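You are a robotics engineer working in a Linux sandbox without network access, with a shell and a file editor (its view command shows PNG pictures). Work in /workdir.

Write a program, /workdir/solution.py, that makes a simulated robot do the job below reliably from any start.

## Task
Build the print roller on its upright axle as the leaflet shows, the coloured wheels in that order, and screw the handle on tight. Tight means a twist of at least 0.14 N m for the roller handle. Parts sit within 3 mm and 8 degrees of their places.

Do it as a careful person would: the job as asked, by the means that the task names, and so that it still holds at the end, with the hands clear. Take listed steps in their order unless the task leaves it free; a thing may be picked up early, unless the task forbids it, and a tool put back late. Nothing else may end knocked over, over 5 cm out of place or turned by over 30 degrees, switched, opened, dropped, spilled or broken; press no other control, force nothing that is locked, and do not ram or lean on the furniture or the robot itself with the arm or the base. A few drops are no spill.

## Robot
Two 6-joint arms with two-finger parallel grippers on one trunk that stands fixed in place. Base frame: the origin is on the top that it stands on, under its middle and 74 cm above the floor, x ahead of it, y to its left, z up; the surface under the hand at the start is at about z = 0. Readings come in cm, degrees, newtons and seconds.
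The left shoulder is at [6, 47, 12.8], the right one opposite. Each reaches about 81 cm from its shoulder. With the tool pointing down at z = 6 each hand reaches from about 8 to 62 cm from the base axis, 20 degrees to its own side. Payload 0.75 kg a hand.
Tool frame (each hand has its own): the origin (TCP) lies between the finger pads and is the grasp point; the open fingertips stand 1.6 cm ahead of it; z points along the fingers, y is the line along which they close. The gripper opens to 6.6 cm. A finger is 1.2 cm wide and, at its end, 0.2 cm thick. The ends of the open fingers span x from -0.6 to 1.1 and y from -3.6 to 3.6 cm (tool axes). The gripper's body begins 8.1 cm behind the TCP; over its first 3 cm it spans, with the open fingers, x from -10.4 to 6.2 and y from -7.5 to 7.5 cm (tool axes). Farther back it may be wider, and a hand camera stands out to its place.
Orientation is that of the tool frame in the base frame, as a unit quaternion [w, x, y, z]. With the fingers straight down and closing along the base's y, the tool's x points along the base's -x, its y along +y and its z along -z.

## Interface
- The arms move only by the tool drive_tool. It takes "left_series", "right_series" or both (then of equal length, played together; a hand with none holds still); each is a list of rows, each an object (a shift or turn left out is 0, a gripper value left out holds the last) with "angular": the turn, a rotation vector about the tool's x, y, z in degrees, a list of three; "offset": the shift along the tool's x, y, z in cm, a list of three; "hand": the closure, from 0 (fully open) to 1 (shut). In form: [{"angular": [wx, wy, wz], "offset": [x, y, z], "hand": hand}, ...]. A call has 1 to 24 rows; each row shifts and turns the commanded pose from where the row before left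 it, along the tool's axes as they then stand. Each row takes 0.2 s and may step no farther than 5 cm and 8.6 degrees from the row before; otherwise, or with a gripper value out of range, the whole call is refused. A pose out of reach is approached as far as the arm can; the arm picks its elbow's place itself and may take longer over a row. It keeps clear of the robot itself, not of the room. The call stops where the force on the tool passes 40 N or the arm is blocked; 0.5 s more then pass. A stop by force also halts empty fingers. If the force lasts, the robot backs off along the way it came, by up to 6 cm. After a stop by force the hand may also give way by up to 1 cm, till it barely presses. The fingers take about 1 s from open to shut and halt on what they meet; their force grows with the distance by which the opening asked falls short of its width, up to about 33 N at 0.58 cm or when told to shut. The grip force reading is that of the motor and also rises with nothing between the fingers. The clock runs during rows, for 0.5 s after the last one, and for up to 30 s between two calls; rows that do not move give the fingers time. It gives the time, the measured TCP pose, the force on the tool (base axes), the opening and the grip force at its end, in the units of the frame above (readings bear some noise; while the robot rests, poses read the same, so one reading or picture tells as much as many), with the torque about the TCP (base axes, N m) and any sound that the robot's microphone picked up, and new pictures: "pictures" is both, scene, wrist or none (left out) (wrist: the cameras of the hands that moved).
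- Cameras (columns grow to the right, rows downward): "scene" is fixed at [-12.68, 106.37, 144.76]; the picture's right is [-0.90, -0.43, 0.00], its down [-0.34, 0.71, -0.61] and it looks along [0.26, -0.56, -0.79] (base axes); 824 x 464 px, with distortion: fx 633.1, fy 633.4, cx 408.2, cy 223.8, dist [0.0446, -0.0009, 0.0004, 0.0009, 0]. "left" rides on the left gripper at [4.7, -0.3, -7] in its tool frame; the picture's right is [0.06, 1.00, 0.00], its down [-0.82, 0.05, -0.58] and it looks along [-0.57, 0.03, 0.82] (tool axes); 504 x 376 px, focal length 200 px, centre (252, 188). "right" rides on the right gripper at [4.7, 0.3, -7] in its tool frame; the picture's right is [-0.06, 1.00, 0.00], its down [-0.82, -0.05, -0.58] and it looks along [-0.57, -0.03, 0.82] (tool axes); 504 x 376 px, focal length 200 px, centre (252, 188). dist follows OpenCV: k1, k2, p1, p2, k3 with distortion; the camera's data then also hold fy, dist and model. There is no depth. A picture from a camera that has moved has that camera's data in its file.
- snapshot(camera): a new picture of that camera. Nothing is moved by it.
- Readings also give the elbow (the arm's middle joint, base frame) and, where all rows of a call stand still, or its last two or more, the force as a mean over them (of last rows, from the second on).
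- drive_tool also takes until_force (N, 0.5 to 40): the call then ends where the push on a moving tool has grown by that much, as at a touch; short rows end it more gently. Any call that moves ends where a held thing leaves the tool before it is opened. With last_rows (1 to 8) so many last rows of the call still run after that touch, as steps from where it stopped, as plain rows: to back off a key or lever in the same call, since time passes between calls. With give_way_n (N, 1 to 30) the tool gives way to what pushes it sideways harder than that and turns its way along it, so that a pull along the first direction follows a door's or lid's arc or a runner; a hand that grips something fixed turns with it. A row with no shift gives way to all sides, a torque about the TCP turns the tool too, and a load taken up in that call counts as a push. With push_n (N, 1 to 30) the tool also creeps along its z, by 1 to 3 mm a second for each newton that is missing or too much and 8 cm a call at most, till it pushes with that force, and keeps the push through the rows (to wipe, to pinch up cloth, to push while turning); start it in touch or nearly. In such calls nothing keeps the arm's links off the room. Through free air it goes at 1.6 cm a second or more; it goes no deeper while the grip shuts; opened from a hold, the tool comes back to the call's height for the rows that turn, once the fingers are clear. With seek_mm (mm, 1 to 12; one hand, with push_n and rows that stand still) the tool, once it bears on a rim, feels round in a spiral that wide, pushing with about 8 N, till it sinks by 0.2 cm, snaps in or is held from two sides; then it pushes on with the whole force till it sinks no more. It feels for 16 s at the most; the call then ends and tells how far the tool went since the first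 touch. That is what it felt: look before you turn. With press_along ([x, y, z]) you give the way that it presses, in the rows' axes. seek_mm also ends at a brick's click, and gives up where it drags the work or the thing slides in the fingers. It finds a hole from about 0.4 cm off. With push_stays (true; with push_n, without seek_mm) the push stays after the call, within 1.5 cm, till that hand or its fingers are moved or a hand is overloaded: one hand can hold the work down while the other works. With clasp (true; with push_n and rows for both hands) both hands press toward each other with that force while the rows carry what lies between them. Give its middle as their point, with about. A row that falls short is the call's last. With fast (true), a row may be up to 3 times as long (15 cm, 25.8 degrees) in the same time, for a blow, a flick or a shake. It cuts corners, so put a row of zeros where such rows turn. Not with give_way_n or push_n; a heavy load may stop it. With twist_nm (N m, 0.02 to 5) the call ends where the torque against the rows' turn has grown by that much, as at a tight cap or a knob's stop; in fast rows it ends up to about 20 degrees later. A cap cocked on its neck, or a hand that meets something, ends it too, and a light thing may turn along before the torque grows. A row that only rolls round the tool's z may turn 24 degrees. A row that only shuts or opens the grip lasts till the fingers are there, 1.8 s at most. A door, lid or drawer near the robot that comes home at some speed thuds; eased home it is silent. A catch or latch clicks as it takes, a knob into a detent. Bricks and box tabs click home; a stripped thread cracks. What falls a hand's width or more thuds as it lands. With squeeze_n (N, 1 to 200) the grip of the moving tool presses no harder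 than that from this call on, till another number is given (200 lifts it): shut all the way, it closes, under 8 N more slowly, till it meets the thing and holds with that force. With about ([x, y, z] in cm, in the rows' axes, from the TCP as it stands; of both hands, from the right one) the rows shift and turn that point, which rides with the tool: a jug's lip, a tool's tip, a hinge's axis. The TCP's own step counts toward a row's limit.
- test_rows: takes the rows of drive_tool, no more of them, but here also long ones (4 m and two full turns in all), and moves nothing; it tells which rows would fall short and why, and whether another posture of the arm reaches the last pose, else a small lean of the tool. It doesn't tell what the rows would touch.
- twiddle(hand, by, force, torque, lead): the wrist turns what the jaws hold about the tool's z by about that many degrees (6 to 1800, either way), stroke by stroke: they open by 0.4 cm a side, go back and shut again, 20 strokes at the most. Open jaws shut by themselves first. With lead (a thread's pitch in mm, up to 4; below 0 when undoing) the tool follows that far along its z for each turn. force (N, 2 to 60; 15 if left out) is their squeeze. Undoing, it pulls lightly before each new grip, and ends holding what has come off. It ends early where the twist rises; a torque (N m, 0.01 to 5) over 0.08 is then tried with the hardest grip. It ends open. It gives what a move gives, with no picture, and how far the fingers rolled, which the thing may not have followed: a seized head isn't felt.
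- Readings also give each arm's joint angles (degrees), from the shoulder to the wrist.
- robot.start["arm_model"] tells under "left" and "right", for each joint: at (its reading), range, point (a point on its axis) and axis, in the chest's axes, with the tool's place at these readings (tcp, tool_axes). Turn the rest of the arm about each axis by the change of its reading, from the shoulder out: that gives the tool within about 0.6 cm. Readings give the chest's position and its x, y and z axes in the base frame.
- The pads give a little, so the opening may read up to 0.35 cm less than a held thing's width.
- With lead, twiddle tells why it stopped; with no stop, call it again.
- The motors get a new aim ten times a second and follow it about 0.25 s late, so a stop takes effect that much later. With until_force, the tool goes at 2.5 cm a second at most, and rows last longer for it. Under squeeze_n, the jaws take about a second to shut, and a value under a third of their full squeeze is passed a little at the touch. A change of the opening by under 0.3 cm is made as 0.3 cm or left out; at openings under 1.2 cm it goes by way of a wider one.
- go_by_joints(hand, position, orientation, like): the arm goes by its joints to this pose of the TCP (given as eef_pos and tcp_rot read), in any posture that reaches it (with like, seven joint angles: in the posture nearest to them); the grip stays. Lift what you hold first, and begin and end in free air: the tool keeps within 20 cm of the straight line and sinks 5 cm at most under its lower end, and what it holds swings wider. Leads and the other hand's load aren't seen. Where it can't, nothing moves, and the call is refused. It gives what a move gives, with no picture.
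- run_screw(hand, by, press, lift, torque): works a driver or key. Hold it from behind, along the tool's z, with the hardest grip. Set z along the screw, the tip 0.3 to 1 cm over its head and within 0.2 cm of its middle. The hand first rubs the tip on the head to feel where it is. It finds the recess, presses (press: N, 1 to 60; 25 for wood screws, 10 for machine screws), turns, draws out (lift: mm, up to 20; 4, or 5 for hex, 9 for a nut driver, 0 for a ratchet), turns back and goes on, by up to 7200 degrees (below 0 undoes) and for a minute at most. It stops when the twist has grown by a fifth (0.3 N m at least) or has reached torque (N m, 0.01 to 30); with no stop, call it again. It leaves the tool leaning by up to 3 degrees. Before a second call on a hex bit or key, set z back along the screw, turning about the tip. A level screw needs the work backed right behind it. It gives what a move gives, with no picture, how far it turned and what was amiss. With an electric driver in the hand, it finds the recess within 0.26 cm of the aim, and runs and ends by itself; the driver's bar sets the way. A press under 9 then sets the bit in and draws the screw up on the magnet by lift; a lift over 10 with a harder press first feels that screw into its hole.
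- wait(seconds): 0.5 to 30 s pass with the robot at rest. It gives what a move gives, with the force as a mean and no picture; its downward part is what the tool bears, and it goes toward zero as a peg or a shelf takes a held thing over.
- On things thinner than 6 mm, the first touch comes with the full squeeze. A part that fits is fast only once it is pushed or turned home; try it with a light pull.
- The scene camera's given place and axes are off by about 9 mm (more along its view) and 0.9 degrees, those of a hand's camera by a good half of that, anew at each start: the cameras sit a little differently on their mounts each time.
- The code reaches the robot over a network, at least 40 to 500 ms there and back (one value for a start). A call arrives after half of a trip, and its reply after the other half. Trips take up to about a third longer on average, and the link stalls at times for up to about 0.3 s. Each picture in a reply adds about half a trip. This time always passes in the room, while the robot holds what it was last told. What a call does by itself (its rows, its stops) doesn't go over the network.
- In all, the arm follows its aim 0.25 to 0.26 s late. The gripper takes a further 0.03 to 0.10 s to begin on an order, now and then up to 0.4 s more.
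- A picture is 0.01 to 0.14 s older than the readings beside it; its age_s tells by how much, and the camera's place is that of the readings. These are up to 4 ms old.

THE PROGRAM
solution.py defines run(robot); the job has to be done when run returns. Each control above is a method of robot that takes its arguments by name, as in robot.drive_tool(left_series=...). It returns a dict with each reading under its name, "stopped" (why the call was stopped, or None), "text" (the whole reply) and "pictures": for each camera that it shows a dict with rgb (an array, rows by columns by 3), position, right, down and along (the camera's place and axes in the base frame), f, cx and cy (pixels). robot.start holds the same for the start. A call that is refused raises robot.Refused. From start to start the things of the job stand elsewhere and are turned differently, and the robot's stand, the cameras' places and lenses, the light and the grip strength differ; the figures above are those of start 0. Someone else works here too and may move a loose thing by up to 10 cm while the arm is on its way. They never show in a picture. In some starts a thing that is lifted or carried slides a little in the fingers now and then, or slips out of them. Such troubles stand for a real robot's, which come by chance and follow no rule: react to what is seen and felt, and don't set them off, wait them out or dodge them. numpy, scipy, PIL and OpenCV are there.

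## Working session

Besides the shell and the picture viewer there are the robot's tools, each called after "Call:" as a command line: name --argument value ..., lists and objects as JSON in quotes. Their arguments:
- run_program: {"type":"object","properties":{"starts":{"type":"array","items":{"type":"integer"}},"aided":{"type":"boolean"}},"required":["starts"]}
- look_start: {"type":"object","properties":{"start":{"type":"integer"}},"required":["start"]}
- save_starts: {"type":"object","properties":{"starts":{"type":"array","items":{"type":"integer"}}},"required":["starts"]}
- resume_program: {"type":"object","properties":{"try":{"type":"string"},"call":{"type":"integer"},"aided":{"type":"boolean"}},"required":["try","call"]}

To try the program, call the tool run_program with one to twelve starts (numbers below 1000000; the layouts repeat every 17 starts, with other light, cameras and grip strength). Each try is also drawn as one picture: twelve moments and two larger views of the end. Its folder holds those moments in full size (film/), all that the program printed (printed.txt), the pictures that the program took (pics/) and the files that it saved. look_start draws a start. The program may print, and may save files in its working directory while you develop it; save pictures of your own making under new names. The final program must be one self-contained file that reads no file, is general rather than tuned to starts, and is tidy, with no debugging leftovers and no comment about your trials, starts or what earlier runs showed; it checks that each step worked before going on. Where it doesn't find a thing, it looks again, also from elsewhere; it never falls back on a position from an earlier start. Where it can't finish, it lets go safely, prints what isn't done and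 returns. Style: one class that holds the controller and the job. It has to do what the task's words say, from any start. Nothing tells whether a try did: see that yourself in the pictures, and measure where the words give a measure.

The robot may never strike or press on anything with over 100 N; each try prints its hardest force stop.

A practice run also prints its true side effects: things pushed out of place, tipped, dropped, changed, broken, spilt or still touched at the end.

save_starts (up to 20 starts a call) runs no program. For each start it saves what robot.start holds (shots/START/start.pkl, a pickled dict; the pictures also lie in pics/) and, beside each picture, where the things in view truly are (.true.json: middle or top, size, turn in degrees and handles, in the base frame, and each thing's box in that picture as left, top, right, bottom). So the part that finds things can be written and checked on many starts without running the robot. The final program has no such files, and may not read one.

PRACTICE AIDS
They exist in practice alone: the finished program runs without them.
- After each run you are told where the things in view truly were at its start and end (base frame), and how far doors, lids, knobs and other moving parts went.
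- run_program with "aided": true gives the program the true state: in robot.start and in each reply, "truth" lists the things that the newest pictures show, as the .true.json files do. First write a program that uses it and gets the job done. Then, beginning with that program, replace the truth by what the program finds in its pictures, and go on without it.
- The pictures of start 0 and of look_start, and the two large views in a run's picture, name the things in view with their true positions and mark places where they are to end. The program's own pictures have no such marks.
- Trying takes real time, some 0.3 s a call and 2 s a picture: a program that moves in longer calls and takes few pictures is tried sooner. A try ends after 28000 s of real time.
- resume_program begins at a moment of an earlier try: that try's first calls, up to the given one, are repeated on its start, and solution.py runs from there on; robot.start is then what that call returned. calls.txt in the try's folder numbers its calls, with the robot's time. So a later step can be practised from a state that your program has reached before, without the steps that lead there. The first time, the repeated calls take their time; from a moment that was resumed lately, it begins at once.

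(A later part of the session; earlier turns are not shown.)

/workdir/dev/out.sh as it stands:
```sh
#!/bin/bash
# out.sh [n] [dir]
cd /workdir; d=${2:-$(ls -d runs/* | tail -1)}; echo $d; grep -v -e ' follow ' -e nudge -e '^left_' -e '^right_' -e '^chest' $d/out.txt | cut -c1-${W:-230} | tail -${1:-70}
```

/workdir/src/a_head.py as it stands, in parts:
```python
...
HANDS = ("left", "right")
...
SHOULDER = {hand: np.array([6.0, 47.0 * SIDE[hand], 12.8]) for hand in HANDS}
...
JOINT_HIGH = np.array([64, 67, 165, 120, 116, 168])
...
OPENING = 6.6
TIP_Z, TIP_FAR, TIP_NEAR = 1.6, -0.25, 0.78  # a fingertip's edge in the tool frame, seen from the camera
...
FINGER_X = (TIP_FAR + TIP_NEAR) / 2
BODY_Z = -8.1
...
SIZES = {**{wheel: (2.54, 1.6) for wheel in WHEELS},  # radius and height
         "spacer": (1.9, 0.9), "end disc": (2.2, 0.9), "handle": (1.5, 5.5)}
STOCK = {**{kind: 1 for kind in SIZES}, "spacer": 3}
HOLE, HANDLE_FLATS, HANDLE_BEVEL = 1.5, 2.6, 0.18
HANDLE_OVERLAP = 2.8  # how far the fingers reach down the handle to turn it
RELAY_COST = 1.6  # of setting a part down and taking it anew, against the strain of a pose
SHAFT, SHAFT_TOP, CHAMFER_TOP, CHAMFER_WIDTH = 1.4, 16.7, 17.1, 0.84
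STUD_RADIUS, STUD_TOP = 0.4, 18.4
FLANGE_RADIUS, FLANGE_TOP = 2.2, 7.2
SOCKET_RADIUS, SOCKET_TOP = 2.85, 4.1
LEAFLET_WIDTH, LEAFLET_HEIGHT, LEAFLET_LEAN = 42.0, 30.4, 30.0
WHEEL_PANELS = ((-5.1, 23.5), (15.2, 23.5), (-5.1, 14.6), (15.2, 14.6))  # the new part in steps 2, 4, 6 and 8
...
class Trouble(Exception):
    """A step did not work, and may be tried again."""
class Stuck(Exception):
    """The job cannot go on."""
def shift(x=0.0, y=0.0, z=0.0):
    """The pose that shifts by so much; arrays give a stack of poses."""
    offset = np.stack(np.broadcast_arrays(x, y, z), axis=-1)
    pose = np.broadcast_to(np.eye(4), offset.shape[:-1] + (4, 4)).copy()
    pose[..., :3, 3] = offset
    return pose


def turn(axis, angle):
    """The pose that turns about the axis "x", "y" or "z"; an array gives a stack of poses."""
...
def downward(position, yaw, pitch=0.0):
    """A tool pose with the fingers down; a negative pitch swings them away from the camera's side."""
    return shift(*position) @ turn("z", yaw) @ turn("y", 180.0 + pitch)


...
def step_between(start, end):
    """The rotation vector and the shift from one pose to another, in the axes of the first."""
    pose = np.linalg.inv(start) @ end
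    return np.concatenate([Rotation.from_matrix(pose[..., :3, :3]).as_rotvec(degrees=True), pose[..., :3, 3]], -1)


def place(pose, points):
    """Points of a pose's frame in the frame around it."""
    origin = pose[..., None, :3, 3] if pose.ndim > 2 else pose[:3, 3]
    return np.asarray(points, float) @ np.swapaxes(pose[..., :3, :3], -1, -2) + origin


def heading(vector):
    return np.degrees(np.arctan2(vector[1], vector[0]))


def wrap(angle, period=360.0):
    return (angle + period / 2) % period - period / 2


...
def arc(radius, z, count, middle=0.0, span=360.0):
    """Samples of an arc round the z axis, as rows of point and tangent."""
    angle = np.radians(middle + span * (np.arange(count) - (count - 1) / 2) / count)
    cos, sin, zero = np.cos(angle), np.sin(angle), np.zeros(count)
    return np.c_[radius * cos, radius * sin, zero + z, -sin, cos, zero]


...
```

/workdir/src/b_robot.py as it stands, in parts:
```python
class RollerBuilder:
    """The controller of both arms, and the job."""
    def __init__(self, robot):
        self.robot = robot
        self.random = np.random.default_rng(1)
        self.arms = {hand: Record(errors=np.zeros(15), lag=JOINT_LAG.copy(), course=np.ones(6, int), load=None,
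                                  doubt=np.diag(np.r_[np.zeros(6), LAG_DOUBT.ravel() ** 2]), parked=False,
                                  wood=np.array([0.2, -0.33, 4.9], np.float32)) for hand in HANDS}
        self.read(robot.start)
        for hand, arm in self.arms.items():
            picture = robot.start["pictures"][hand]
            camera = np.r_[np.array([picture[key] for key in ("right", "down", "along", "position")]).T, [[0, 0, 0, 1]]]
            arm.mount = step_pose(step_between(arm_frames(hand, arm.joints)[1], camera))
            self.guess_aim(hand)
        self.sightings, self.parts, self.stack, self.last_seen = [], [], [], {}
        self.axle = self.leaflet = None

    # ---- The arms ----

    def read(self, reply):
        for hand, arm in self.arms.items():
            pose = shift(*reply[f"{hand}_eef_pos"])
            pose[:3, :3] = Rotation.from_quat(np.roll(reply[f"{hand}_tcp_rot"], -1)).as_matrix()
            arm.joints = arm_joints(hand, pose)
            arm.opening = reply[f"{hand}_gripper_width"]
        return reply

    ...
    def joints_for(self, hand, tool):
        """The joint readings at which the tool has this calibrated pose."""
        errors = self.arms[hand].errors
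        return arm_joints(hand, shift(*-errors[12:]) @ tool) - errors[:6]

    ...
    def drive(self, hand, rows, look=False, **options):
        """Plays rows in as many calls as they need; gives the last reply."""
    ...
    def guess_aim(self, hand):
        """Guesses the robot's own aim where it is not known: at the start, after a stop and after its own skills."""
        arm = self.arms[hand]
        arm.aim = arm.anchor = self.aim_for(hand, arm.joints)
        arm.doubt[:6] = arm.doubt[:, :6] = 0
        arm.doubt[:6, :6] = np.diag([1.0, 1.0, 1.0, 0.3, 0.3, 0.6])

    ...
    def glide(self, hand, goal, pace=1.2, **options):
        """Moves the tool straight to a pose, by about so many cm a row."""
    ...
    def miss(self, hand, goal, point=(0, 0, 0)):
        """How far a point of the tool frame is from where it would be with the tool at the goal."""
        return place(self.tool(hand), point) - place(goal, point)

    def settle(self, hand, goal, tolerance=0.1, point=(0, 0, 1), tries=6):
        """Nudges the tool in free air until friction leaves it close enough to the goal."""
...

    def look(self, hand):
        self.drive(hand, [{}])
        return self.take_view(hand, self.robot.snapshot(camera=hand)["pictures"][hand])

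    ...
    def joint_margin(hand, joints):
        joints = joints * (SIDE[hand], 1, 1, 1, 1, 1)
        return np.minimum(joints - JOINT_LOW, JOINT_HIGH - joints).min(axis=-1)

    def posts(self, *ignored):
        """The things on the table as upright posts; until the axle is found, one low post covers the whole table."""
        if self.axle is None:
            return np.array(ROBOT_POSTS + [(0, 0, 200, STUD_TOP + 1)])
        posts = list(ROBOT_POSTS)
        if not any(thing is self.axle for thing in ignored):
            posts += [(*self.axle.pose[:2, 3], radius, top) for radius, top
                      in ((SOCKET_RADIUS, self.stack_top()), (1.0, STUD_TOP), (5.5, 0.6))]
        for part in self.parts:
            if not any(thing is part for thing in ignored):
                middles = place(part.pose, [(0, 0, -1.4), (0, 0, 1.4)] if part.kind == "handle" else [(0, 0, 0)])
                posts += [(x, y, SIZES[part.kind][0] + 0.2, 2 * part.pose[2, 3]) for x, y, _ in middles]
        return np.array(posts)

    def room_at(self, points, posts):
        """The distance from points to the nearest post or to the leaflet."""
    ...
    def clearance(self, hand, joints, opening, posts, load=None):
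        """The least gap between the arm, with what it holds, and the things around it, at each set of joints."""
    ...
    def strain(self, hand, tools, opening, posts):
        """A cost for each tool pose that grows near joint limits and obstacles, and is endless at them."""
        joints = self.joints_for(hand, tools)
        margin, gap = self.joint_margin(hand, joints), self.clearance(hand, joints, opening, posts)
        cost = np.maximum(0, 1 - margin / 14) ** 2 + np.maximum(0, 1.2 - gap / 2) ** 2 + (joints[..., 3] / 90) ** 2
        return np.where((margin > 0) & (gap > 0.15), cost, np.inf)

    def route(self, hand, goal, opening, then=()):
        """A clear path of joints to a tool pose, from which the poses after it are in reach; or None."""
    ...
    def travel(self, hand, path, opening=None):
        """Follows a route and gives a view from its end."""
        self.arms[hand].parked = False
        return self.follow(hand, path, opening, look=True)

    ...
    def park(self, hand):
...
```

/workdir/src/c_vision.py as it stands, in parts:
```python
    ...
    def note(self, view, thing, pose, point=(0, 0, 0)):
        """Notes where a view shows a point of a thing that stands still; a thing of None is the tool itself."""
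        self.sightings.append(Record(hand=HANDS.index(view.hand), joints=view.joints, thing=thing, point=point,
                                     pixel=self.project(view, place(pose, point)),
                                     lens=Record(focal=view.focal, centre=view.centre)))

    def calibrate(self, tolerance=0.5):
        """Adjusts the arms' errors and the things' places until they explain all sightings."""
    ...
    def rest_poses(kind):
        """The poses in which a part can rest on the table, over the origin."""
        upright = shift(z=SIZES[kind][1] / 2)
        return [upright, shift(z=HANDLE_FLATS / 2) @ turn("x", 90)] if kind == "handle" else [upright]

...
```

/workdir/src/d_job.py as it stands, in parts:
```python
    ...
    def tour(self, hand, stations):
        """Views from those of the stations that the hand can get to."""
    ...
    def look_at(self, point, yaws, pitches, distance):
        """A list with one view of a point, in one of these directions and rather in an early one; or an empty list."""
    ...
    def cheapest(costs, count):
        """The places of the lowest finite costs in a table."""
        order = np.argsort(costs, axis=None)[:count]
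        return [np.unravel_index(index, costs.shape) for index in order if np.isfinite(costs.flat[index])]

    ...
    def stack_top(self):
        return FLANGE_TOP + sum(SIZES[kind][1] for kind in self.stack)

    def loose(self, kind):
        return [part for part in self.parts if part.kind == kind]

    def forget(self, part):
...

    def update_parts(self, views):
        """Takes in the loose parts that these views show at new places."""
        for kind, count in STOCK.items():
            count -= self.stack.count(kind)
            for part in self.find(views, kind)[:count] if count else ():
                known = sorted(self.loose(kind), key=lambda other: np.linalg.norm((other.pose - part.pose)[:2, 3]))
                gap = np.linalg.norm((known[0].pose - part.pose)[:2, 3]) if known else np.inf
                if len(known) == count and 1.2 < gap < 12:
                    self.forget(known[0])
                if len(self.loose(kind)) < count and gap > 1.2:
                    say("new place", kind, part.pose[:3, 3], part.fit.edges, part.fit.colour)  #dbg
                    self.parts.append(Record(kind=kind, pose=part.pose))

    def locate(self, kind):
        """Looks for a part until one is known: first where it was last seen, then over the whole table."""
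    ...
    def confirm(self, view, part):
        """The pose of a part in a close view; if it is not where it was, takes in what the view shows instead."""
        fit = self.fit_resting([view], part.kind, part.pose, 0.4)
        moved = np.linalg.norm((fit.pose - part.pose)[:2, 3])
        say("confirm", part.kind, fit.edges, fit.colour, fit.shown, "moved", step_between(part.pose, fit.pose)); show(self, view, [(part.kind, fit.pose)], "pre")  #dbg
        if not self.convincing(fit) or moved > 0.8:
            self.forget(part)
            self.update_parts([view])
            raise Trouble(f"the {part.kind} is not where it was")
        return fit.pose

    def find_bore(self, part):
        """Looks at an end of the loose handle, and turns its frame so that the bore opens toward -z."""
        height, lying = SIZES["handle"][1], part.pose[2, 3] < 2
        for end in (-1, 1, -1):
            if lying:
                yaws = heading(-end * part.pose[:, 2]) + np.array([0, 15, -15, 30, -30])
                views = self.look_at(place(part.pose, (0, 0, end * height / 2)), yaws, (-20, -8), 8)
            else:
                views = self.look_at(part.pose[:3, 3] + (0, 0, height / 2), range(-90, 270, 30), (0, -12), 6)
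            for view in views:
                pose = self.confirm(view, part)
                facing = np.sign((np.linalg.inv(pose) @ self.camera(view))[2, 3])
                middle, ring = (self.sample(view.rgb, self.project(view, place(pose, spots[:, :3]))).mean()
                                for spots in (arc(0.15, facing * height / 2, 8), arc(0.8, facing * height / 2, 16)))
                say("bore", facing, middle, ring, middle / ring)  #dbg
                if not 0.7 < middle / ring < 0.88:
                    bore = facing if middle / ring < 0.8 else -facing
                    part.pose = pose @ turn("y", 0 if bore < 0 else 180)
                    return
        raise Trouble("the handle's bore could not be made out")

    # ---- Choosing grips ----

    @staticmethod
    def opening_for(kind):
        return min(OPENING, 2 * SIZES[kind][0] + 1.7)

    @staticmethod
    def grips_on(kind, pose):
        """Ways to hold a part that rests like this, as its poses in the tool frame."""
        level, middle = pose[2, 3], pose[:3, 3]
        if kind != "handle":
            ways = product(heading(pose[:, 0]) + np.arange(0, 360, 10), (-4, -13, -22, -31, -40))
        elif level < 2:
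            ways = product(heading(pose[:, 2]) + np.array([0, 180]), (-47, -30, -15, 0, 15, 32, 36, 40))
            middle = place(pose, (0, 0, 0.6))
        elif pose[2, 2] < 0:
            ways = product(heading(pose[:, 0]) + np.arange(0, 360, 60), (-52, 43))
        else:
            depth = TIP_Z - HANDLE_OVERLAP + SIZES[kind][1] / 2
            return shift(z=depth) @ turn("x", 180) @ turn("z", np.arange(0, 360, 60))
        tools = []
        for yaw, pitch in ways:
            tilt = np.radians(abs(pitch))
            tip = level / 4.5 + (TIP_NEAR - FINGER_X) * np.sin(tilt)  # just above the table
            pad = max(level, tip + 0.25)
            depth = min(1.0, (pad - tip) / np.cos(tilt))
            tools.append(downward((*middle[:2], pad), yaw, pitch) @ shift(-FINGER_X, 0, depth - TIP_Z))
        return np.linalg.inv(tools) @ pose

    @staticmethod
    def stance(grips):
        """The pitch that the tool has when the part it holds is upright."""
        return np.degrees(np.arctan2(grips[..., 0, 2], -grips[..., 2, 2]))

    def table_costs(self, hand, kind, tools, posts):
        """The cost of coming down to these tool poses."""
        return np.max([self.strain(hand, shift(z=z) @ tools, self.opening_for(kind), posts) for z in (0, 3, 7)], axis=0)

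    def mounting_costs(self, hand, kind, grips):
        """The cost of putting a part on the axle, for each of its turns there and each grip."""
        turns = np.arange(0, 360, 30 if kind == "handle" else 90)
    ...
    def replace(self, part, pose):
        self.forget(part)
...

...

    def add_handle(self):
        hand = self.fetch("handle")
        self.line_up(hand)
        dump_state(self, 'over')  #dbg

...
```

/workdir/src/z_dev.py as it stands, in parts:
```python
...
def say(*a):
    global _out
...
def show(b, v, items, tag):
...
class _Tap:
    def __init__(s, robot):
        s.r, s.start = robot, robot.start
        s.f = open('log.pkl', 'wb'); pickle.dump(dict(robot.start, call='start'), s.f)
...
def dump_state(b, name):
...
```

```bash
cd /workdir; python3 - <<'E'
def sub(f,a,b):
    s=open(f).read(); assert a in s,(f,a); open(f,'w').write(s.replace(a,b,1))
A,B,C,D='src/a_head.py','src/b_robot.py','src/c_vision.py','src/d_job.py'
sub(A,"FLANGE_RADIUS, FLANGE_TOP = 2.2, 7.2","FLANGE_RADIUS, FLANGE_TOP = 2.2, 7.1")
sub(A,"STUD_RADIUS, STUD_TOP = 0.4, 18.4\n","STUD_RADIUS, STUD_TOP = 0.4, 18.4\nTHREAD_START, THREAD_END = 17.7, 17.2  # levels of the handle's underside\nSNUG, TIGHT = 0.11, 0.34  # N m as read at the wrist, its friction included\n")
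sub(A,'''def wrap(angle''','''def apart(pose, other):
    """The distance between two poses along the table."""
    return np.linalg.norm((pose - other)[:2, 3])


def upright(pose):
    return abs(pose[2, 2]) > 0.7


def top_of(kind, pose):
    return pose[2, 3] + (SIZES[kind][1] / 2 if upright(pose) else SIZES[kind][0])


def wrap(angle''')
sub(B,"SIZES[part.kind][0] + 0.2, 2 * part.pose[2, 3])","SIZES[part.kind][0] + 0.2, top_of(part.kind, part.pose))")
sub(B,'''            posts += [(*self.axle.pose[:2, 3], radius, top) for radius, top
                      in ((SOCKET_RADIUS, self.stack_top()), (1.0, STUD_TOP), (5.5, 0.6))]
''','''            tiers = [(5.5, 0.6), (SOCKET_RADIUS, min(self.stack_top(), THREAD_END)), (1.0, STUD_TOP)]
            tiers += [(1.6, THREAD_START + SIZES["handle"][1])] * ("handle" in self.stack)
            posts += [(*self.axle.pose[:2, 3], *tier) for tier in tiers]
''')
sub(B,"        self.axle = self.leaflet = None\n","        self.axle = self.leaflet = None\n        self.unchecked = False  # whether a part has left the fingers at the axle and has not been looked for there\n")
sub(B,'''    def look(self, hand):''','''    def roll(self, hand, angle, **options):
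        """Turns the tool about its own axis; gives the reply."""
        count = int(abs(angle) / 12) + 1
        rows = [{"angular": [0, 0, angle / count]}] * count + [{}] * 3
        reply = self.read(self.robot.drive_tool(**{f"{hand}_series": rows}, **options))
        self.arms[hand].aim = self.arms[hand].aim @ turn("z", angle)
        if reply["stopped"]:
            self.guess_aim(hand)
            if "torque" not in reply["stopped"]:
                raise Trouble(f"the {hand} arm was stopped")
        return reply

    def look(self, hand):''')
sub(C,"        upright = shift(z=SIZES[kind][1] / 2)\n        return [upright, shift(z=HANDLE_FLATS / 2) @ turn(\"x\", 90)] if kind == \"handle\" else [upright]",
      "        standing = shift(z=SIZES[kind][1] / 2)\n        return [standing, shift(z=HANDLE_FLATS / 2) @ turn(\"x\", 90)] if kind == \"handle\" else [standing]")
s=open(D).read()
s=s.replace("key=lambda other: np.linalg.norm((other.pose - part.pose)[:2, 3]))","key=lambda other: apart(other.pose, part.pose))")
s=s.replace("np.linalg.norm((known[0].pose - part.pose)[:2, 3])","apart(known[0].pose, part.pose)")
s=s.replace("        moved = np.linalg.norm((fit.pose - part.pose)[:2, 3])\n","").replace("or moved > 0.8:","or apart(fit.pose, part.pose) > 0.8:")
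s=s.replace('''height, lying = SIZES["handle"][1], part.pose[2, 3] < 2''','''height = SIZES["handle"][1]''').replace("            if lying:\n","            if not upright(part.pose):\n")
s=s[:s.index("    # ---- Choosing grips ----")]+'''    # ---- Choosing grips ----

    @staticmethod
    def opening_for(kind):
        return min(OPENING, 2 * SIZES[kind][0] + 1.7)

    @staticmethod
    def grips_on(kind, pose):
        """Ways to hold a part that rests like this, as its poses in the tool frame."""
        half, middle = SIZES[kind][1] / 2, pose[:3, 3]
        if kind != "handle":
            ways = product(heading(pose[:, 0]) + np.arange(0, 360, 10), (-4, -13, -22, -31, -40))
        elif not upright(pose):
            ways = product(heading(pose[:, 2]) + np.array([0, 180]), (-47, -30, -15, 0, 15, 32, 36, 40))
            half, middle = HANDLE_FLATS / 2, place(pose, (0, 0, 0.6))
        elif pose[2, 2] < 0:
            ways = product(heading(pose[:, 0]) + np.arange(0, 360, 60), (-52, 43))
        else:
            return shift(z=TIP_Z - HANDLE_OVERLAP + half) @ turn("x", 180) @ turn("z", np.arange(0, 360, 60))
        tools = []
        for yaw, pitch in ways:
            tilt = np.radians(abs(pitch))
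            tip = half / 4.5 + (TIP_NEAR - FINGER_X) * np.sin(tilt)  # just above the table
            pad = max(half, tip + 0.25)
            depth = min(1.0, (pad - tip) / np.cos(tilt))
            tools.append(downward(middle + (0, 0, pad - half), yaw, pitch) @ shift(-FINGER_X, 0, depth - TIP_Z))
        return np.linalg.inv(tools) @ pose

    @staticmethod
    def stance(grips):
        """The pitch that the tool has when the part it holds is upright."""
        return np.degrees(np.arctan2(grips[..., 0, 2], -grips[..., 2, 2]))

    def axle_hand(self):
        return min(HANDS, key=lambda hand: np.linalg.norm(self.axle.pose[:3, 3] - SHOULDER[hand]))

    def descent_costs(self, hand, kind, tools, posts):
        """The cost of coming down to these tool poses."""
        return np.max([self.strain(hand, shift(z=z) @ tools, self.opening_for(kind), posts)
                       for z in (0, APPROACH / 2, APPROACH)], axis=0)

    def mounting_costs(self, hand, kind, grips):
        """The turns that a part may have on the axle, and the cost of putting it there for each turn and grip."""
        turns = np.arange(0, 360, 30 if kind == "handle" else 90)
        seats = self.axle.pose @ turn("z", turns)[:, None] @ np.linalg.inv(grips)
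        costs = np.max([self.strain(hand, shift(z=level + SIZES[kind][1] / 2) @ seats, self.opening_for(kind),
                                    self.posts(self.axle))
                        for level in (STUD_TOP + 2.0, max(self.stack_top(), 9.5))], axis=0)
        if kind != "handle":
            return turns, costs + (self.stance(grips) / 45) ** 2
        twist = self.joints_for(hand, shift(z=STUD_TOP) @ seats)[..., 5]
        straight = (abs(self.stance(grips)) < 5) & (abs(grips[:, 0, 3]) < 0.35) & (grips[:, 2, 3] < 2.8)
        return turns, np.where(straight & (hand == self.axle_hand()), costs / 3 + abs(twist / 120 + 1), np.inf)

    def prospects(self, hand, kind, grips):
        """The cost of what is left to do with each grip: the mounting itself, or setting the part down first."""
        stance = self.stance(grips)
        relay = np.where((stance > -60) & (stance < 45), RELAY_COST + (stance / 90) ** 2, 2.5 * RELAY_COST)
        return np.minimum(self.mounting_costs(hand, kind, grips)[1].min(axis=0), relay)

    # ---- Taking and setting down ----

    def take(self, kind):
        """Picks up a part of this kind with the hand and the grip that promise best; gives the hand."""
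        self.locate(kind)
        parts = self.loose(kind)
        perched = [part for part in parts if part.pose[2, 3] > FLANGE_TOP]
        parts, ignored = perched or parts, [self.axle] * bool(perched)
        if kind == "handle":
            self.find_bore(parts[0])
        grips = self.grips_on(kind, parts[0].pose)
        tools = np.array([part.pose for part in parts])[:, None] @ np.linalg.inv(grips)
        costs = np.array([[self.descent_costs(hand, kind, tools[number], self.posts(part, *ignored))
                           for number, part in enumerate(parts)] + self.prospects(hand, kind, grips) for hand in HANDS])
        for _ in range(8):
            for side, number, index in self.cheapest(costs, 1):
                hand, tool = HANDS[side], tools[number, index]
                self.park(HANDS[1 - side])
                path = self.route(hand, shift(z=APPROACH) @ tool, OPENING, then=[tool])
                if path is not None:
                    say("TAKE", kind, parts[number].pose[:3, 3], hand, "cost", costs[side, number, index], "joints", self.joints_for(hand, tool), "pitch", np.degrees(np.arcsin(tool[2, 0])))  #dbg
                    self.pick(hand, parts[number], grips[index], path)
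                    return hand
                costs[side, number, np.linalg.norm(step_between(grips[index], grips)[:, :3], axis=1) < 18] = np.inf
        self.forget(parts[0])
        raise Trouble(f"there is no way to take the {kind}")

    def pick(self, hand, part, grip, path):
        """Comes down on a part, looking twice that it is still there, then grips and lifts it."""
        arm, to_tool = self.arms[hand], np.linalg.inv(grip)
        view = self.travel(hand, path, self.opening_for(part.kind))
        pose = self.confirm(view, part)
        if apart(pose, part.pose) < 0.3:
            self.note(view, part, pose)
            self.calibrate()
        else:
            part.pose = pose
        hover = top_of(part.kind, pose) + 0.7 - place(pose @ to_tool, (FINGER_X, 0, TIP_Z))[2]
        pose = self.confirm(self.glide(hand, shift(z=hover) @ pose @ to_tool, look=True), part)
        self.forget(part)
        tool = pose @ to_tool
        self.glide(hand, shift(z=0.1) @ tool, 0.5, free=False)
        if self.miss(hand, tool)[2] > 0.7:
            raise Trouble(f"the fingers met something over the {part.kind}")
        self.settle(hand, tool, 0.12, tries=3)
        self.grip(hand, 0)
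        say("gripped", arm.opening, self.miss(hand, tool))  #dbg
        arm.load = Record(kind=part.kind, grip=np.linalg.inv(self.tool(hand)) @ pose, sure=True)
        arm.load.grip[1, 3] = 0
        if not self.holding(hand):
            raise Trouble(f"the fingers missed the {part.kind}")
        self.check_load(self.glide(hand, shift(z=APPROACH) @ tool, look=True))

    def holding(self, hand):
        """Whether the fingers stand as far apart as their load is wide."""
        arm = self.arms[hand]
        return arm.load is not None and -0.9 < arm.opening - 2 * SIZES[arm.load.kind][0] < 0.4

    def check_load(self, view):
        """Measures how the part lies in the fingers; gives whether it surely lies as before."""
        load, tool = self.arms[view.hand].load, self.tool(view.hand, view.joints)
        if not self.holding(view.hand):
            raise Trouble(f"the {load.kind} has left the fingers")
        before, near, far = tool @ load.grip, (1, 1, 2.5, 0.1, 0.1, 0.1), (10, 10, 10, 0.5, 0.5, 0.5)
        fit = self.fit([view], load.kind, before, near, 600)
        slid = self.fit([view], load.kind, self.fit([view], load.kind, before, far, 3000).pose, near, 600)
        say("load", fit.edges, fit.colour, fit.shown, "change", step_between(before, fit.pose), "wide", slid.score - fit.score, *[step_between(before, slid.pose), "SLID"] * int(slid.score > fit.score + 0.03))  #dbg
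        if slid.score > fit.score + 0.03:
            fit = slid
        show(self, view, [(load.kind, fit.pose)], "load")  #dbg
        load.sure = fit.edges > 0.42 and fit.colour > 0.55
        if load.sure:
            load.grip = np.linalg.inv(tool) @ fit.pose
        change = step_between(before, fit.pose)
        return load.sure and np.linalg.norm(change[:3]) < 4.5 and np.linalg.norm(change[3:]) < 0.22

    def let_go(self, hand):
        arm = self.arms[hand]
        load, arm.load = arm.load, None
        self.last_seen[load.kind] = self.tool(hand)[:3, 3]
        self.unchecked = apart(self.tool(hand), self.axle.pose) < 6
        self.grip(hand, self.opening_for(load.kind))

    def rest_options(self, hand):
        """Free places for the held part, as (cost, pose of the part, pose of the tool); the best first."""
        load, posts = self.arms[hand].load, self.posts()
        spots = place(self.axle.pose, np.vstack([arc(radius, 0, radius)[:, :3] for radius in (12, 16, 20, 24)]))
        spots = spots[(spots[:, 0] > 12) & (self.room_at(spots, posts) > 5.5)]
        places = (shift(*spots.T)[:, None] @ turn("z", np.arange(0, 360, 30))).reshape(-1, 4, 4)
        options = []
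        for rest in self.rest_poses(load.kind):
            poses, grips = places @ rest, self.grips_on(load.kind, rest)[::1 if load.kind == "handle" else 13]
            later = np.min([self.descent_costs(other, load.kind, poses @ np.linalg.inv(grip), posts) + prospect
                            for other in HANDS
                            for grip, prospect in zip(grips, self.prospects(other, load.kind, grips))], axis=0)
            for spin in [0] if upright(rest) else np.array([0, 180]) - heading(load.grip[1]):
                tools = poses @ turn("z", spin) @ np.linalg.inv(load.grip)
                costs = self.descent_costs(hand, load.kind, tools, posts) + later
                options += [(costs[index], poses[index], tools[index]) for index in self.cheapest(costs, 8)]
        return sorted(options, key=lambda option: option[0])

    def set_down(self, hand):
        """Puts the held part on a free spot, resting in the way from which it is best taken again."""
        arm = self.arms[hand]
        for cost, pose, tool in self.rest_options(hand):
            path = self.route(hand, shift(z=APPROACH) @ tool, arm.opening, then=[tool])
            if path is not None:
                break
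        else:
            raise Trouble(f"there is no place to set the {arm.load.kind} down")
        say("SET DOWN", arm.load.kind, pose[:3, 3], "cost", cost, "joints", self.joints_for(hand, tool), "pitch", np.degrees(np.arcsin(tool[2, 0])))  #dbg
        target = tool @ arm.load.grip
        self.check_load(self.travel(hand, path))
        self.glide(hand, shift(z=1) @ target @ np.linalg.inv(arm.load.grip))
        self.check_load(self.look(hand))
        tool = target @ np.linalg.inv(arm.load.grip)
        self.glide(hand, shift(z=-0.25) @ tool, 0.3, free=False)
        self.parts.append(Record(kind=arm.load.kind, pose=pose))
        self.let_go(hand)
        self.glide(hand, shift(z=APPROACH) @ tool)

    def fetch(self, kind):
        """Gets a part into a hand, held so that it can go on the axle; gives the hand."""
        for _ in range(5):
            hand = next((hand for hand in HANDS if self.arms[hand].load), None) or self.take(kind)
            load = self.arms[hand].load
            turns, costs = self.mounting_costs(hand, kind, load.grip[None])
            say("mounting", costs.min(), self.stance(load.grip), load.grip[:3, 3])  #dbg
            if load.sure and costs.min() < RELAY_COST + 1:
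                load.turn, load.aside = turns[np.argmin(costs)], (0, 0)
                return hand
            self.set_down(hand)
        raise Trouble(f"the {kind} cannot be brought to the axle")

    # ---- Putting parts on the axle ----

    def seat(self, load, level, twist=0.0):
        """The tool pose that holds a part on the axle with its underside at this level."""
        middle = shift(*load.aside, level + SIZES[load.kind][1] / 2) @ turn("z", load.turn + twist)
        return self.axle.pose @ middle @ np.linalg.inv(load.grip)

    def lower(self, hand, level, twist=0.0, pace=0.25):
        """Takes the held part along the axle toward a level; gives the level that its underside gets to."""
        load = self.arms[hand].load
        self.glide(hand, self.seat(load, level, twist), pace, free=False)
        say("lower", level, twist, self.miss(hand, self.seat(load, level, twist), load.grip[:3, 3]))  #dbg
        return (self.tool(hand) @ load.grip)[2, 3] - SIZES[load.kind][1] / 2

    def line_up(self, hand):
        """Holds the part just over the stud, and makes sure of how it lies in the fingers there."""
        load = self.arms[hand].load
        for _ in range(3):
            self.lower(hand, STUD_TOP + 0.5, pace=0.5)
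            self.settle(hand, self.seat(load, STUD_TOP + 0.5), 0.12, load.grip[:3, 3])
            if self.check_load(self.look(hand)):
                return
        raise Trouble(f"the {load.kind} does not lie still in the fingers")

    def put_over_stud(self, hand):
        """Brings the held part down over the stud; where it bears on the tip, tries again a little aside."""
        load = self.arms[hand].load
        path = self.route(hand, self.seat(load, STUD_TOP + 2.0), self.arms[hand].opening)
        if path is None:
            load.sure = False
            raise Trouble(f"there is no clear way to the axle for the {load.kind}")
        self.check_load(self.travel(hand, path))
        step = 0.22 if load.kind == "handle" else 0.35
        for load.aside in np.r_[[(0, 0)], arc(step, 0, 5)[:, :2], arc(2 * step, 0, 8)[:, :2]]:
            self.line_up(hand)
            if self.lower(hand, THREAD_START - 0.25) < STUD_TOP - 0.42:
                return
            self.lower(hand, STUD_TOP + 0.8)
        load.sure = False
        raise Trouble(f"the {load.kind} does not go over the stud")

    def thread(self, hand):
        """Slides the held disc down the square shaft, turning it to and fro where it catches, and lets go."""
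        load = self.arms[hand].load
        self.put_over_stud(hand)
        self.settle(hand, self.seat(load, THREAD_START - 0.25), 0.12, load.grip[:3, 3], 2)
        for twist in (0, 5, -5, 10, -10):
            if self.lower(hand, SHAFT_TOP - 1.0, twist) < SHAFT_TOP - 0.45:
                break
        else:
            raise Trouble(f"the {load.kind} does not slide on the shaft")
        stud = place(np.linalg.inv(self.seat(load, 0)) @ self.axle.pose, (0, 0, STUD_TOP))
        lowest = max(self.stack_top() + 0.1, (stud[2] - BODY_Z - 0.6) / self.seat(load, 0)[2, 2])
        try:
            if lowest < SHAFT_TOP - 1.0:
                self.lower(hand, lowest, twist, 0.6)
        finally:
            self.let_go(hand)
        return self.glide(hand, self.seat(load, STUD_TOP + 2.0, twist), look=True)

    def find_on_axle(self, kind, views=None):
        """The pose of a part that sits anywhere on the free end of the axle, or None."""
        views = views or self.look_at(self.axle.pose[:3, 3] + (0, 0, STUD_TOP), range(-90, 270, 30), (0, -12, -24), 5)
        if not views:
            raise Trouble("the axle cannot be looked at")
        levels = np.arange(self.stack_top(), max(SHAFT_TOP, self.stack_top()) + 0.7, 0.7)
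        fits = [self.fit(views, kind, self.axle.pose @ shift(z=level + SIZES[kind][1] / 2),
                         (0, 0, 25 if level > SHAFT_TOP - 0.7 else 0, 0.06, 0.06, 0.3)) for level in levels]
        fit = max(fits, key=lambda fit: fit.score)
        say("ON AXLE", kind, fit.edges, fit.colour, fit.shown, step_between(self.axle.pose @ shift(z=self.stack_top() + SIZES[kind][1] / 2), fit.pose)); show(self, views[0], [(kind, fit.pose)], "seated")  #dbg
        self.unchecked = False
        return fit.pose if fit.edges > 0.42 and fit.colour > 0.4 else None

    def add_disc(self, kind):
        """Puts a disc on the stack, unless it has dropped there by itself, and looks that it lies in its place."""
        pose = self.find_on_axle(kind, None if self.unchecked else [self.thread(self.fetch(kind))])
        if pose is None:
            raise Trouble(f"the {kind} is not on the axle")
        if top_of(kind, pose) > self.stack_top() + SIZES[kind][1] + 0.6 or abs(wrap(self.turn_on_axle(pose), 90)) > 9:
            self.parts.append(Record(kind=kind, pose=pose))
            raise Trouble(f"the {kind} has not slid down")
        self.stack.append(kind)

    def turn_on_axle(self, pose):
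        return heading(pose[:, 0]) - heading(self.axle.pose[:, 0])

    # ---- The handle ----

    def along_axle(self, height, twist):
        """The tool pose on the axle's line at which the nearer arm's wrist has this twist."""
        tool = downward((*self.axle.pose[:2, 3], height), 0)
        return tool @ turn("z", twist - self.joints_for(self.axle_hand(), tool)[5])

    def centre_on_stud(self):
        """Measures the top of the stack anew from two opposite sides, as the axle has some play in its socket."""
        views = self.tour(self.axle_hand(), [self.along_axle(STUD_TOP + 4.0, twist) for twist in (70, -110)])
        middle = (0, 0, self.stack_top() - SIZES["end disc"][1] / 2)
        fit = self.fit(views, "end disc", self.axle.pose @ shift(*middle), (0, 0, 3, 0.15, 0.15, 0.15)) if views else None
        say("CENTRE", fit.edges, fit.colour, step_between(self.axle.pose @ shift(*middle), fit.pose)); [show(self, view, [("end disc", fit.pose)], "centre") for view in views]  #dbg
        if not fit or fit.edges < 0.42 or fit.colour < 0.4:
            raise Trouble("the top of the stack could not be made out")
        self.axle = Record(pose=shift(*(fit.pose - self.axle.pose)[:2, 3]) @ self.axle.pose)
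        for view in views:
            self.note(view, self.axle, self.axle.pose, middle)

    def start_handle(self):
        """Sets the handle on the stud and gives it a first turn under light pressure."""
        hand = self.fetch("handle")
        self.put_over_stud(hand)
        try:
            self.roll(hand, min(240, 140 - self.arms[hand].joints[5]), twist_nm=SNUG)
        finally:
            self.let_go(hand)
            self.stack.append("handle")

    def regrip_handle(self, hand, yaw):
        """Turns the open hand back round the handle and shuts it on a pair of flats."""
        arm = self.arms[hand]
        tool = self.along_axle(THREAD_START + SIZES["handle"][1] - HANDLE_OVERLAP + TIP_Z, -120)
        tool = tool @ turn("z", wrap(heading(tool[:, 0]) - yaw, 60))
        path = self.route(hand, tool, OPENING)
        if path is None:
            raise Trouble("there is no clear way to the handle")
        return self.travel(hand, path, 5.5), tool

    def add_handle(self):
        """Screws the handle on until the wrist feels it tight."""
        if self.unchecked and "handle" not in self.stack and self.find_on_axle("handle") is not None:
            self.stack.append("handle")
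        if "handle" not in self.stack:
            if not any(arm.load for arm in self.arms.values()):
                self.centre_on_stud()
            self.start_handle()
        hand = self.axle_hand()
        self.park(HANDS[hand == "left"])
        for _ in range(9):
            self.grip_handle(hand)
            reply = self.roll(hand, 240, twist_nm=SNUG)
            say("stroke", self.arms[hand].joints[5], reply[hand + "_wrist_torque"], reply[hand + "_force"], self.arms[hand].opening, self.tool(hand)[:3, 3] - self.axle.pose[:3, 3], reply["stopped"])  #dbg
            tight = reply["stopped"] and self.tighten(hand)
            self.grip(hand, 5.5)
            if tight:
                break
        else:
            raise Trouble("the handle does not get tight")
        pose = self.see_handle(self.look(hand))
        if pose[2, 3] - SIZES["handle"][1] / 2 > THREAD_END + 0.45:
            raise Stuck("the handle is tight before it is down")

    def see_handle(self, view):
        """The pose of the handle on the stud in a view from along the axle."""
        middle = self.axle.pose @ shift(z=THREAD_END + SIZES["handle"][1] / 2)
        fit = self.fit([view], "handle", middle, (0, 0, 25, 0.08, 0.08, 0.3), 600)
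        say("handle", fit.edges, fit.colour, fit.shown, step_between(middle, fit.pose)); show(self, view, [("handle", fit.pose)], "handle")  #dbg
        self.unchecked = False
        if fit.edges < 0.42 or fit.colour < 0.55:
            self.stack.remove("handle")
            raise Trouble("the handle is not on the stud")
        return fit.pose

    def grip_handle(self, hand):
        """Turns the open hand back round the handle on the stud, and shuts it on a pair of flats."""
        arm = self.arms[hand]
        tool = self.along_axle(THREAD_START + SIZES["handle"][1] - HANDLE_OVERLAP + TIP_Z - 0.3, -120)
        path = self.route(hand, tool, 5.5)
        if path is None:
            raise Trouble("there is no clear way to the handle")
        pose = self.see_handle(self.travel(hand, path, 5.5))
        tool = tool @ turn("z", wrap(heading(tool[:, 0]) - heading(pose[:, 0]), 60))
        self.glide(hand, tool)
        self.settle(hand, tool, 0.15, tries=2)
        self.grip(hand, 0)
        if abs(arm.opening - HANDLE_FLATS) > 0.4:
            raise Trouble("the fingers missed the handle")
        self.drive(hand, [{"offset": [0, 0, 0.2]}])
        arm.aim = arm.aim @ shift(z=0.2)

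    def tighten(self, hand):
        """Turns on in small steps from a first resistance; gives whether the twist has become that of tight."""
        for _ in range(min(20, int((JOINT_HIGH[5] - self.arms[hand].joints[5]) / 2))):
            twist = self.roll(hand, 2)[f"{hand}_wrist_torque"][2]
            say("   tighten", self.arms[hand].joints[5], twist, self.arms[hand].opening)  #dbg
            if twist > TIGHT:
                self.roll(hand, -3)
                return True
        return False

    # ---- The job ----

    def recover(self):
        """After a mishap: opens the hands that hold nothing, and lifts them clear of everything."""
        for hand, arm in self.arms.items():
            if arm.parked:
                continue
            self.drive(hand, [{}] * 6)
            if arm.load and not self.holding(hand):
                self.let_go(hand)
            if not arm.load and arm.opening < 4.5:
                self.grip(hand, 4.7)
            lifted = shift(z=np.arange(16.0)) @ self.tool(hand)
            joints, posts = self.joints_for(hand, lifted), np.r_[self.posts(), [(0, 0, 200, 3.0)]]
            room = np.minimum(1.5, self.clearance(hand, joints, arm.opening, posts, arm.load))
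            lift = np.argmax(np.where(self.joint_margin(hand, joints) > -3, room, -np.inf))
            if lift:
                self.glide(hand, lifted[lift], 0.6, free=False)

    def persist(self, step, *arguments):
        """Repeats a step until it works."""
        for attempt in range(10):
            try:
                if attempt:
                    self.recover()
                return step(*arguments)
            except (Trouble, self.robot.Refused) as trouble:
                reason = str(trouble)
                say("TROUBLE", trouble)  #dbg
        raise Stuck(reason)

    def withdraw(self):
        """Sets down what a hand still holds, and parks both arms."""
        self.recover()
        for hand, arm in sorted(self.arms.items(), key=lambda item: item[1].parked):
            if arm.load:
                self.set_down(hand)
            self.park(hand)

    def build(self):
        try:
            self.persist(self.survey)
            self.persist(self.measure_axle)
            dump_state(self, 'axle')  #dbg
            for wheel in self.leaflet.wheels:
                self.persist(self.add_disc, wheel)
                self.persist(self.add_disc, "end disc" if wheel == self.leaflet.wheels[-1] else "spacer")
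            dump_state(self, 'discs')  #dbg
            self.persist(self.add_handle)
            print("The roller is built and its handle is tight.")
        except Stuck as reason:
            missing = ", ".join((Counter(STOCK) - Counter(self.stack)).elements()) or "none"
            print(f"Not finished, as {reason}. Parts not on the axle: {missing}. The handle is not screwed home.")
        try:
            self.persist(self.withdraw)
        except Stuck as reason:
            print(f"The arms are not parked, as {reason}.")


def run(robot):
    RollerBuilder(robot).build()
'''
a=s.index("    def regrip_handle(");b=s.index("    def add_handle(")
s=s[:a]+s[b:]
open(D,'w').write(s)
sub(A,"RELAY_COST =","APPROACH = 6.0  # how far the hand comes straight down to a part, and lifts it\nRELAY_COST =")
sub('src/z_dev.py',"s.r, s.start = robot, robot.start","s.r, s.start, s.Refused = robot, robot.start, robot.Refused")
E
dev/build.sh; python3 -m pyflakes solution.py 2>/dev/null | head
```

```text
1430 solution.py
```

Call:
run_program --starts '[0]'

```text
start 0: the program ran to its end; ended at 705 s after 293 calls; force stops 0; side effects: none; picture: runs/014_start0/film.png
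truly, at the start (base frame, cm): dot print wheel middle [44.9, 6.3, 0.8], turned 152.0 degrees; spacer middle [41.6, 25.5, 0.5], turned -69.0 degrees; leaf print wheel middle [29.6, 38.0, 0.8], turned -53.0 degrees; spacer middle [26.3, 17.6, 0.5], turned 174.0 degrees; bar print wheel middle [23.6, -2.3, 0.8], turned -66.0 degrees; spacer middle [26.6, 25.5, 0.5], turned -61.0 degrees; diamond print wheel middle [43.8, 16.3, 0.8], turned -66.0 degrees; end disc middle [17.7, -16.6, 0.5], turned 27.0 degrees; roller handle middle [36.9, -9.1, 1.3], turned -56.0 degrees; roller axle middle [31.0, 3.0, 9.6], turned -90.0 degrees; leaflet middle [66.2, 20.8, 13.3], turned -97.0 degrees
truly, at the end (base frame, cm): dot print wheel middle [31.0, 3.0, 7.9], turned 91.0 degrees; spacer middle [31.0, 3.0, 12.5], turned 177.0 degrees; leaf print wheel middle [31.0, 2.9, 10.4], turned -1.0 degrees; spacer middle [31.0, 2.9, 11.6], turned -91.0 degrees; bar print wheel middle [23.6, -2.3, 0.8], turned -66.0 degrees; diamond print wheel middle [43.8, 16.3, 0.8], turned -66.0 degrees; end disc middle [17.7, -16.6, 0.5], turned 27.0 degrees; roller handle middle [36.9, -9.1, 1.3], turned -56.0 degrees
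Not finished, as no spacer can be found. Parts not on the axle: red wheel, purple wheel, spacer, spacer, end disc, handle. The handle is not screwed home.
```

```bash
cd /workdir; W=200 dev/out.sh 200 | grep -v -e confirm
```

```text
runs/014_start0
[36] survey 9 50 [ 0.1   0.11 -0.26 -1.13  3.77 -0.83  0.4   0.27  0.36 -0.23 -0.65  1.1   0.58  0.13 -0.12] [ 0.12  0.36  0.51 -0.66  0.35  1.76 -0.35  0.17  0.31 -0.43  0.04  0.16 -0.58 -0.13  0.43]
[36] axle [30.21  2.69] 0.55 0.69 leaflet [55.93 21.78] 0.69 0.92 [1.11 0.   0.   0.   0.   1.36 0.   0.   0.   0.   1.82 0.   0.   0.   0.   1.86]
[53] shaft 6 0.49 [30.17  2.8 ] -1.77 -1.54
[54] TAKE yellow wheel [44.07  6.09  0.8 ] left cost 0.01 joints [-47.6   44.67  60.83   0.95  66.79   3.17] pitch -4.0
[59] gripped 5.13 [-0.06 -0.06 -0.07]
[60] load 0.58 0.94 0.9 change [ 0.04  0.09 -1.96  0.02  0.   -0.09] wide 0.0
[60] mounting 0.01 -4.13 [0.25 0.01 1.03]
[62] load 0.55 0.94 0.9 change [ 0.08 -0.03 -0.42  0.01 -0.01 -0.01] wide 0.0
[63] lower 18.9 0.0 [-0.   -0.06  0.  ]
[65] load 0.58 0.94 0.9 change [-0.21  0.06 -0.07  0.   -0.   -0.01] wide 0.0
[66] lower 17.45 0.0 [-0.03 -0.06 -0.07]
[67] lower 15.7 0 [ 0.01 -0.1   0.05]
[68] lower 9.03 0 [ 0.05 -0.01  0.05]
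[70] ON AXLE yellow wheel 0.56 0.76 1.0 [ 0.    0.    0.   -0.08  0.07  0.22]
[71] TAKE spacer [25.86 25.32  0.45] left cost 0.01 joints [-47.62   0.75 133.66  -1.31  38.28  26.61] pitch -4.0
[78] gripped 3.66 [-0.02 -0.04 -0.12]
[79] load 0.62 0.94 0.85 change [-0.06 -0.49 -0.06  0.11 -0.   -0.13] wide 0.01
[79] mounting 0.01 -3.49 [0.19 0.02 1.3 ]
[82] load 0.55 0.94 0.86 change [-0.24 -0.38  0.71  0.04 -0.   -0.06] wide 0.0
[83] lower 18.9 0.0 [-0.   -0.06  0.01]
[85] load 0.58 0.94 0.87 change [-0.29 -0.27  0.23  0.    0.   -0.01] wide 0.0
[86] lower 17.45 0.0 [-0.01 -0.09  0.17]
[88] lower 15.7 0 [-0.01 -0.05 -0.19]
[89] lower 9.06 0 [ 0.02 -0.04  0.04]
[91] ON AXLE spacer 0.6 0.71 1.0 [ 0.    0.    0.   -0.06  0.09  0.29]
[92] TAKE green wheel [28.96 37.85  0.8 ] left cost 0.01 joints [-21.19  -3.57 138.92  -1.43  44.5  153.96] pitch -4.0
[100] gripped 5.13 [ 0.19 -0.06  0.15]
[101] load 0.59 0.94 0.9 change [-0.    0.05  1.5   0.    0.   -0.02] wide -0.0
[101] mounting 0.01 -3.94 [ 0.1  -0.    1.19]
[104] load 0.63 0.94 0.9 change [ 0.26  0.21  0.19 -0.    0.   -0.01] wide 0.0
[105] lower 18.9 0.0 [-0.08 -0.01  0.01]
[107] load 0.61 0.94 0.9 change [ 0.01  0.09  0.34 -0.   -0.01 -0.  ] wide -0.0
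[108] lower 17.45 0.0 [-0.07  0.07  0.07]
[110] lower 15.7 0 [-0.04  0.06  0.04]
[111] lower 9.7 0 [-0.01  0.07  0.06]
[113] ON AXLE green wheel 0.54 0.71 1.0 [0.   0.   0.   0.05 0.05 0.31]
[114] TAKE spacer [25.58 17.43  0.45] left cost 0.01 joints [-56.54  13.5  115.33  -1.18  51.04 153.85] pitch -4.0
[122] gripped 3.64 [-0.13 -0.11  0.06]
[123] load 0.57 0.94 0.87 change [ 0.12  0.28 -0.46 -0.09  0.04 -0.06] wide 0.01
[123] mounting 0.01 -3.86 [ 0.25 -0.01  1.4 ]
[126] load 0.57 0.94 0.87 change [-0.15  0.41 -0.87 -0.01  0.   -0.07] wide 0.0
[127] lower 18.9 0.0 [-0.    0.05 -0.02]
[129] load 0.55 0.94 0.87 change [-0.21  0.28  0.58 -0.02  0.   -0.04] wide 0.0
[130] lower 17.45 0.0 [ 0.    0.09 -0.27]
[133] lower 15.7 0 [0.01 0.05 0.35]
[134] lower 11.3 0 [-0.05  0.11  0.17]
[136] ON AXLE spacer 0.56 0.73 1.0 [ 0.    0.    0.   -0.01  0.06  0.8 ]
[136] TROUBLE the spacer has not slid down
[138] TAKE spacer [30.19  2.86 12.45] left cost 1.11 joints [-60.75  30.77  62.47  -2.59  84.52 111.87] pitch -4.0
[139] TROUBLE the spacer is not where it was
[142] TAKE spacer [40.83 25.26  0.45] left cost 0.01 joints [-32.16  18.2  107.81  -0.28  46.48  17.67] pitch -4.0
[148] gripped 3.64 [ 0.07 -0.02 -0.08]
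[149] load 0.61 0.94 0.86 change [-0.49  0.15  0.49  0.04 -0.09 -0.16] wide 0.01
[149] mounting 0.01 -3.76 [0.23 0.01 1.36]
[152] load 0.55 0.86 0.86 change [-0.52 -0.25  0.18 -0.01 -0.04  0.01] wide -0.01
[153] lower 18.9 0.0 [ 0.02  0.09 -0.01]
[155] load 0.56 0.86 0.86 change [-0.42  0.14  0.44  0.   -0.01 -0.01] wide 0.0
[156] lower 17.45 0.0 [ 0.04  0.08 -0.03]
[157] lower 15.7 0 [ 0.06 -0.02  0.22]
[158] lower 11.3 0 [ 0.01 -0.1   0.58]
[160] ON AXLE spacer 0.57 0.7 1.0 [0.   0.   0.   0.12 0.06 1.16]
[160] TROUBLE the spacer has not slid down
[162] TAKE spacer [30.31  2.85 12.81] left cost 1.12 joints [-60.53  29.9   63.26  -2.87  83.25  92.14] pitch -4.0
[163] TROUBLE the spacer is not where it was
[293] cpu 42.93
```

```bash
cd /workdir/runs/014_start0; python3 - <<'E'
import cv2,glob,numpy as np
fs=sorted(glob.glob('v*seated.jpg'))[:5]+[f for f in sorted(glob.glob('v*pre.jpg'))][8:9]
print(fs)
ims=[cv2.imread(f)[::-1,::-1][330:690,330:690] for f in fs]
ims=[cv2.resize(i,None,fx=1.4,fy=1.4) for i in ims]
cv2.imwrite('/tmp/a.png',np.vstack([np.hstack(ims[:3]),np.hstack(ims[3:6])]))
E
grep -n confirm out.txt | sed -n 7,14p
```

```text
['v006_seated.jpg', 'v012_seated.jpg', 'v018_seated.jpg', 'v024_seated.jpg', 'v031_seated.jpg', 'v025_pre.jpg']
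106:[116] confirm spacer 0.81 0.94 1.0 moved [ 0.    0.    4.85 -0.11  0.    0.  ]
108:[117] confirm spacer 0.74 0.94 1.0 moved [ 0.    0.    2.    0.01 -0.03  0.  ]
135:[139] confirm spacer 0.5 0.71 1.0 moved [ 0.    0.    0.77  0.14 -0.08  0.  ]
140:[144] confirm spacer 0.8 0.94 1.0 moved [0.   0.   1.86 0.06 0.   0.  ]
142:[145] confirm spacer 0.74 0.94 1.0 moved [0.   0.   0.48 0.04 0.01 0.  ]
165:[163] confirm spacer 0.53 0.64 1.0 moved [ 0.    0.   -2.06  0.05  0.03  0.  ]
```

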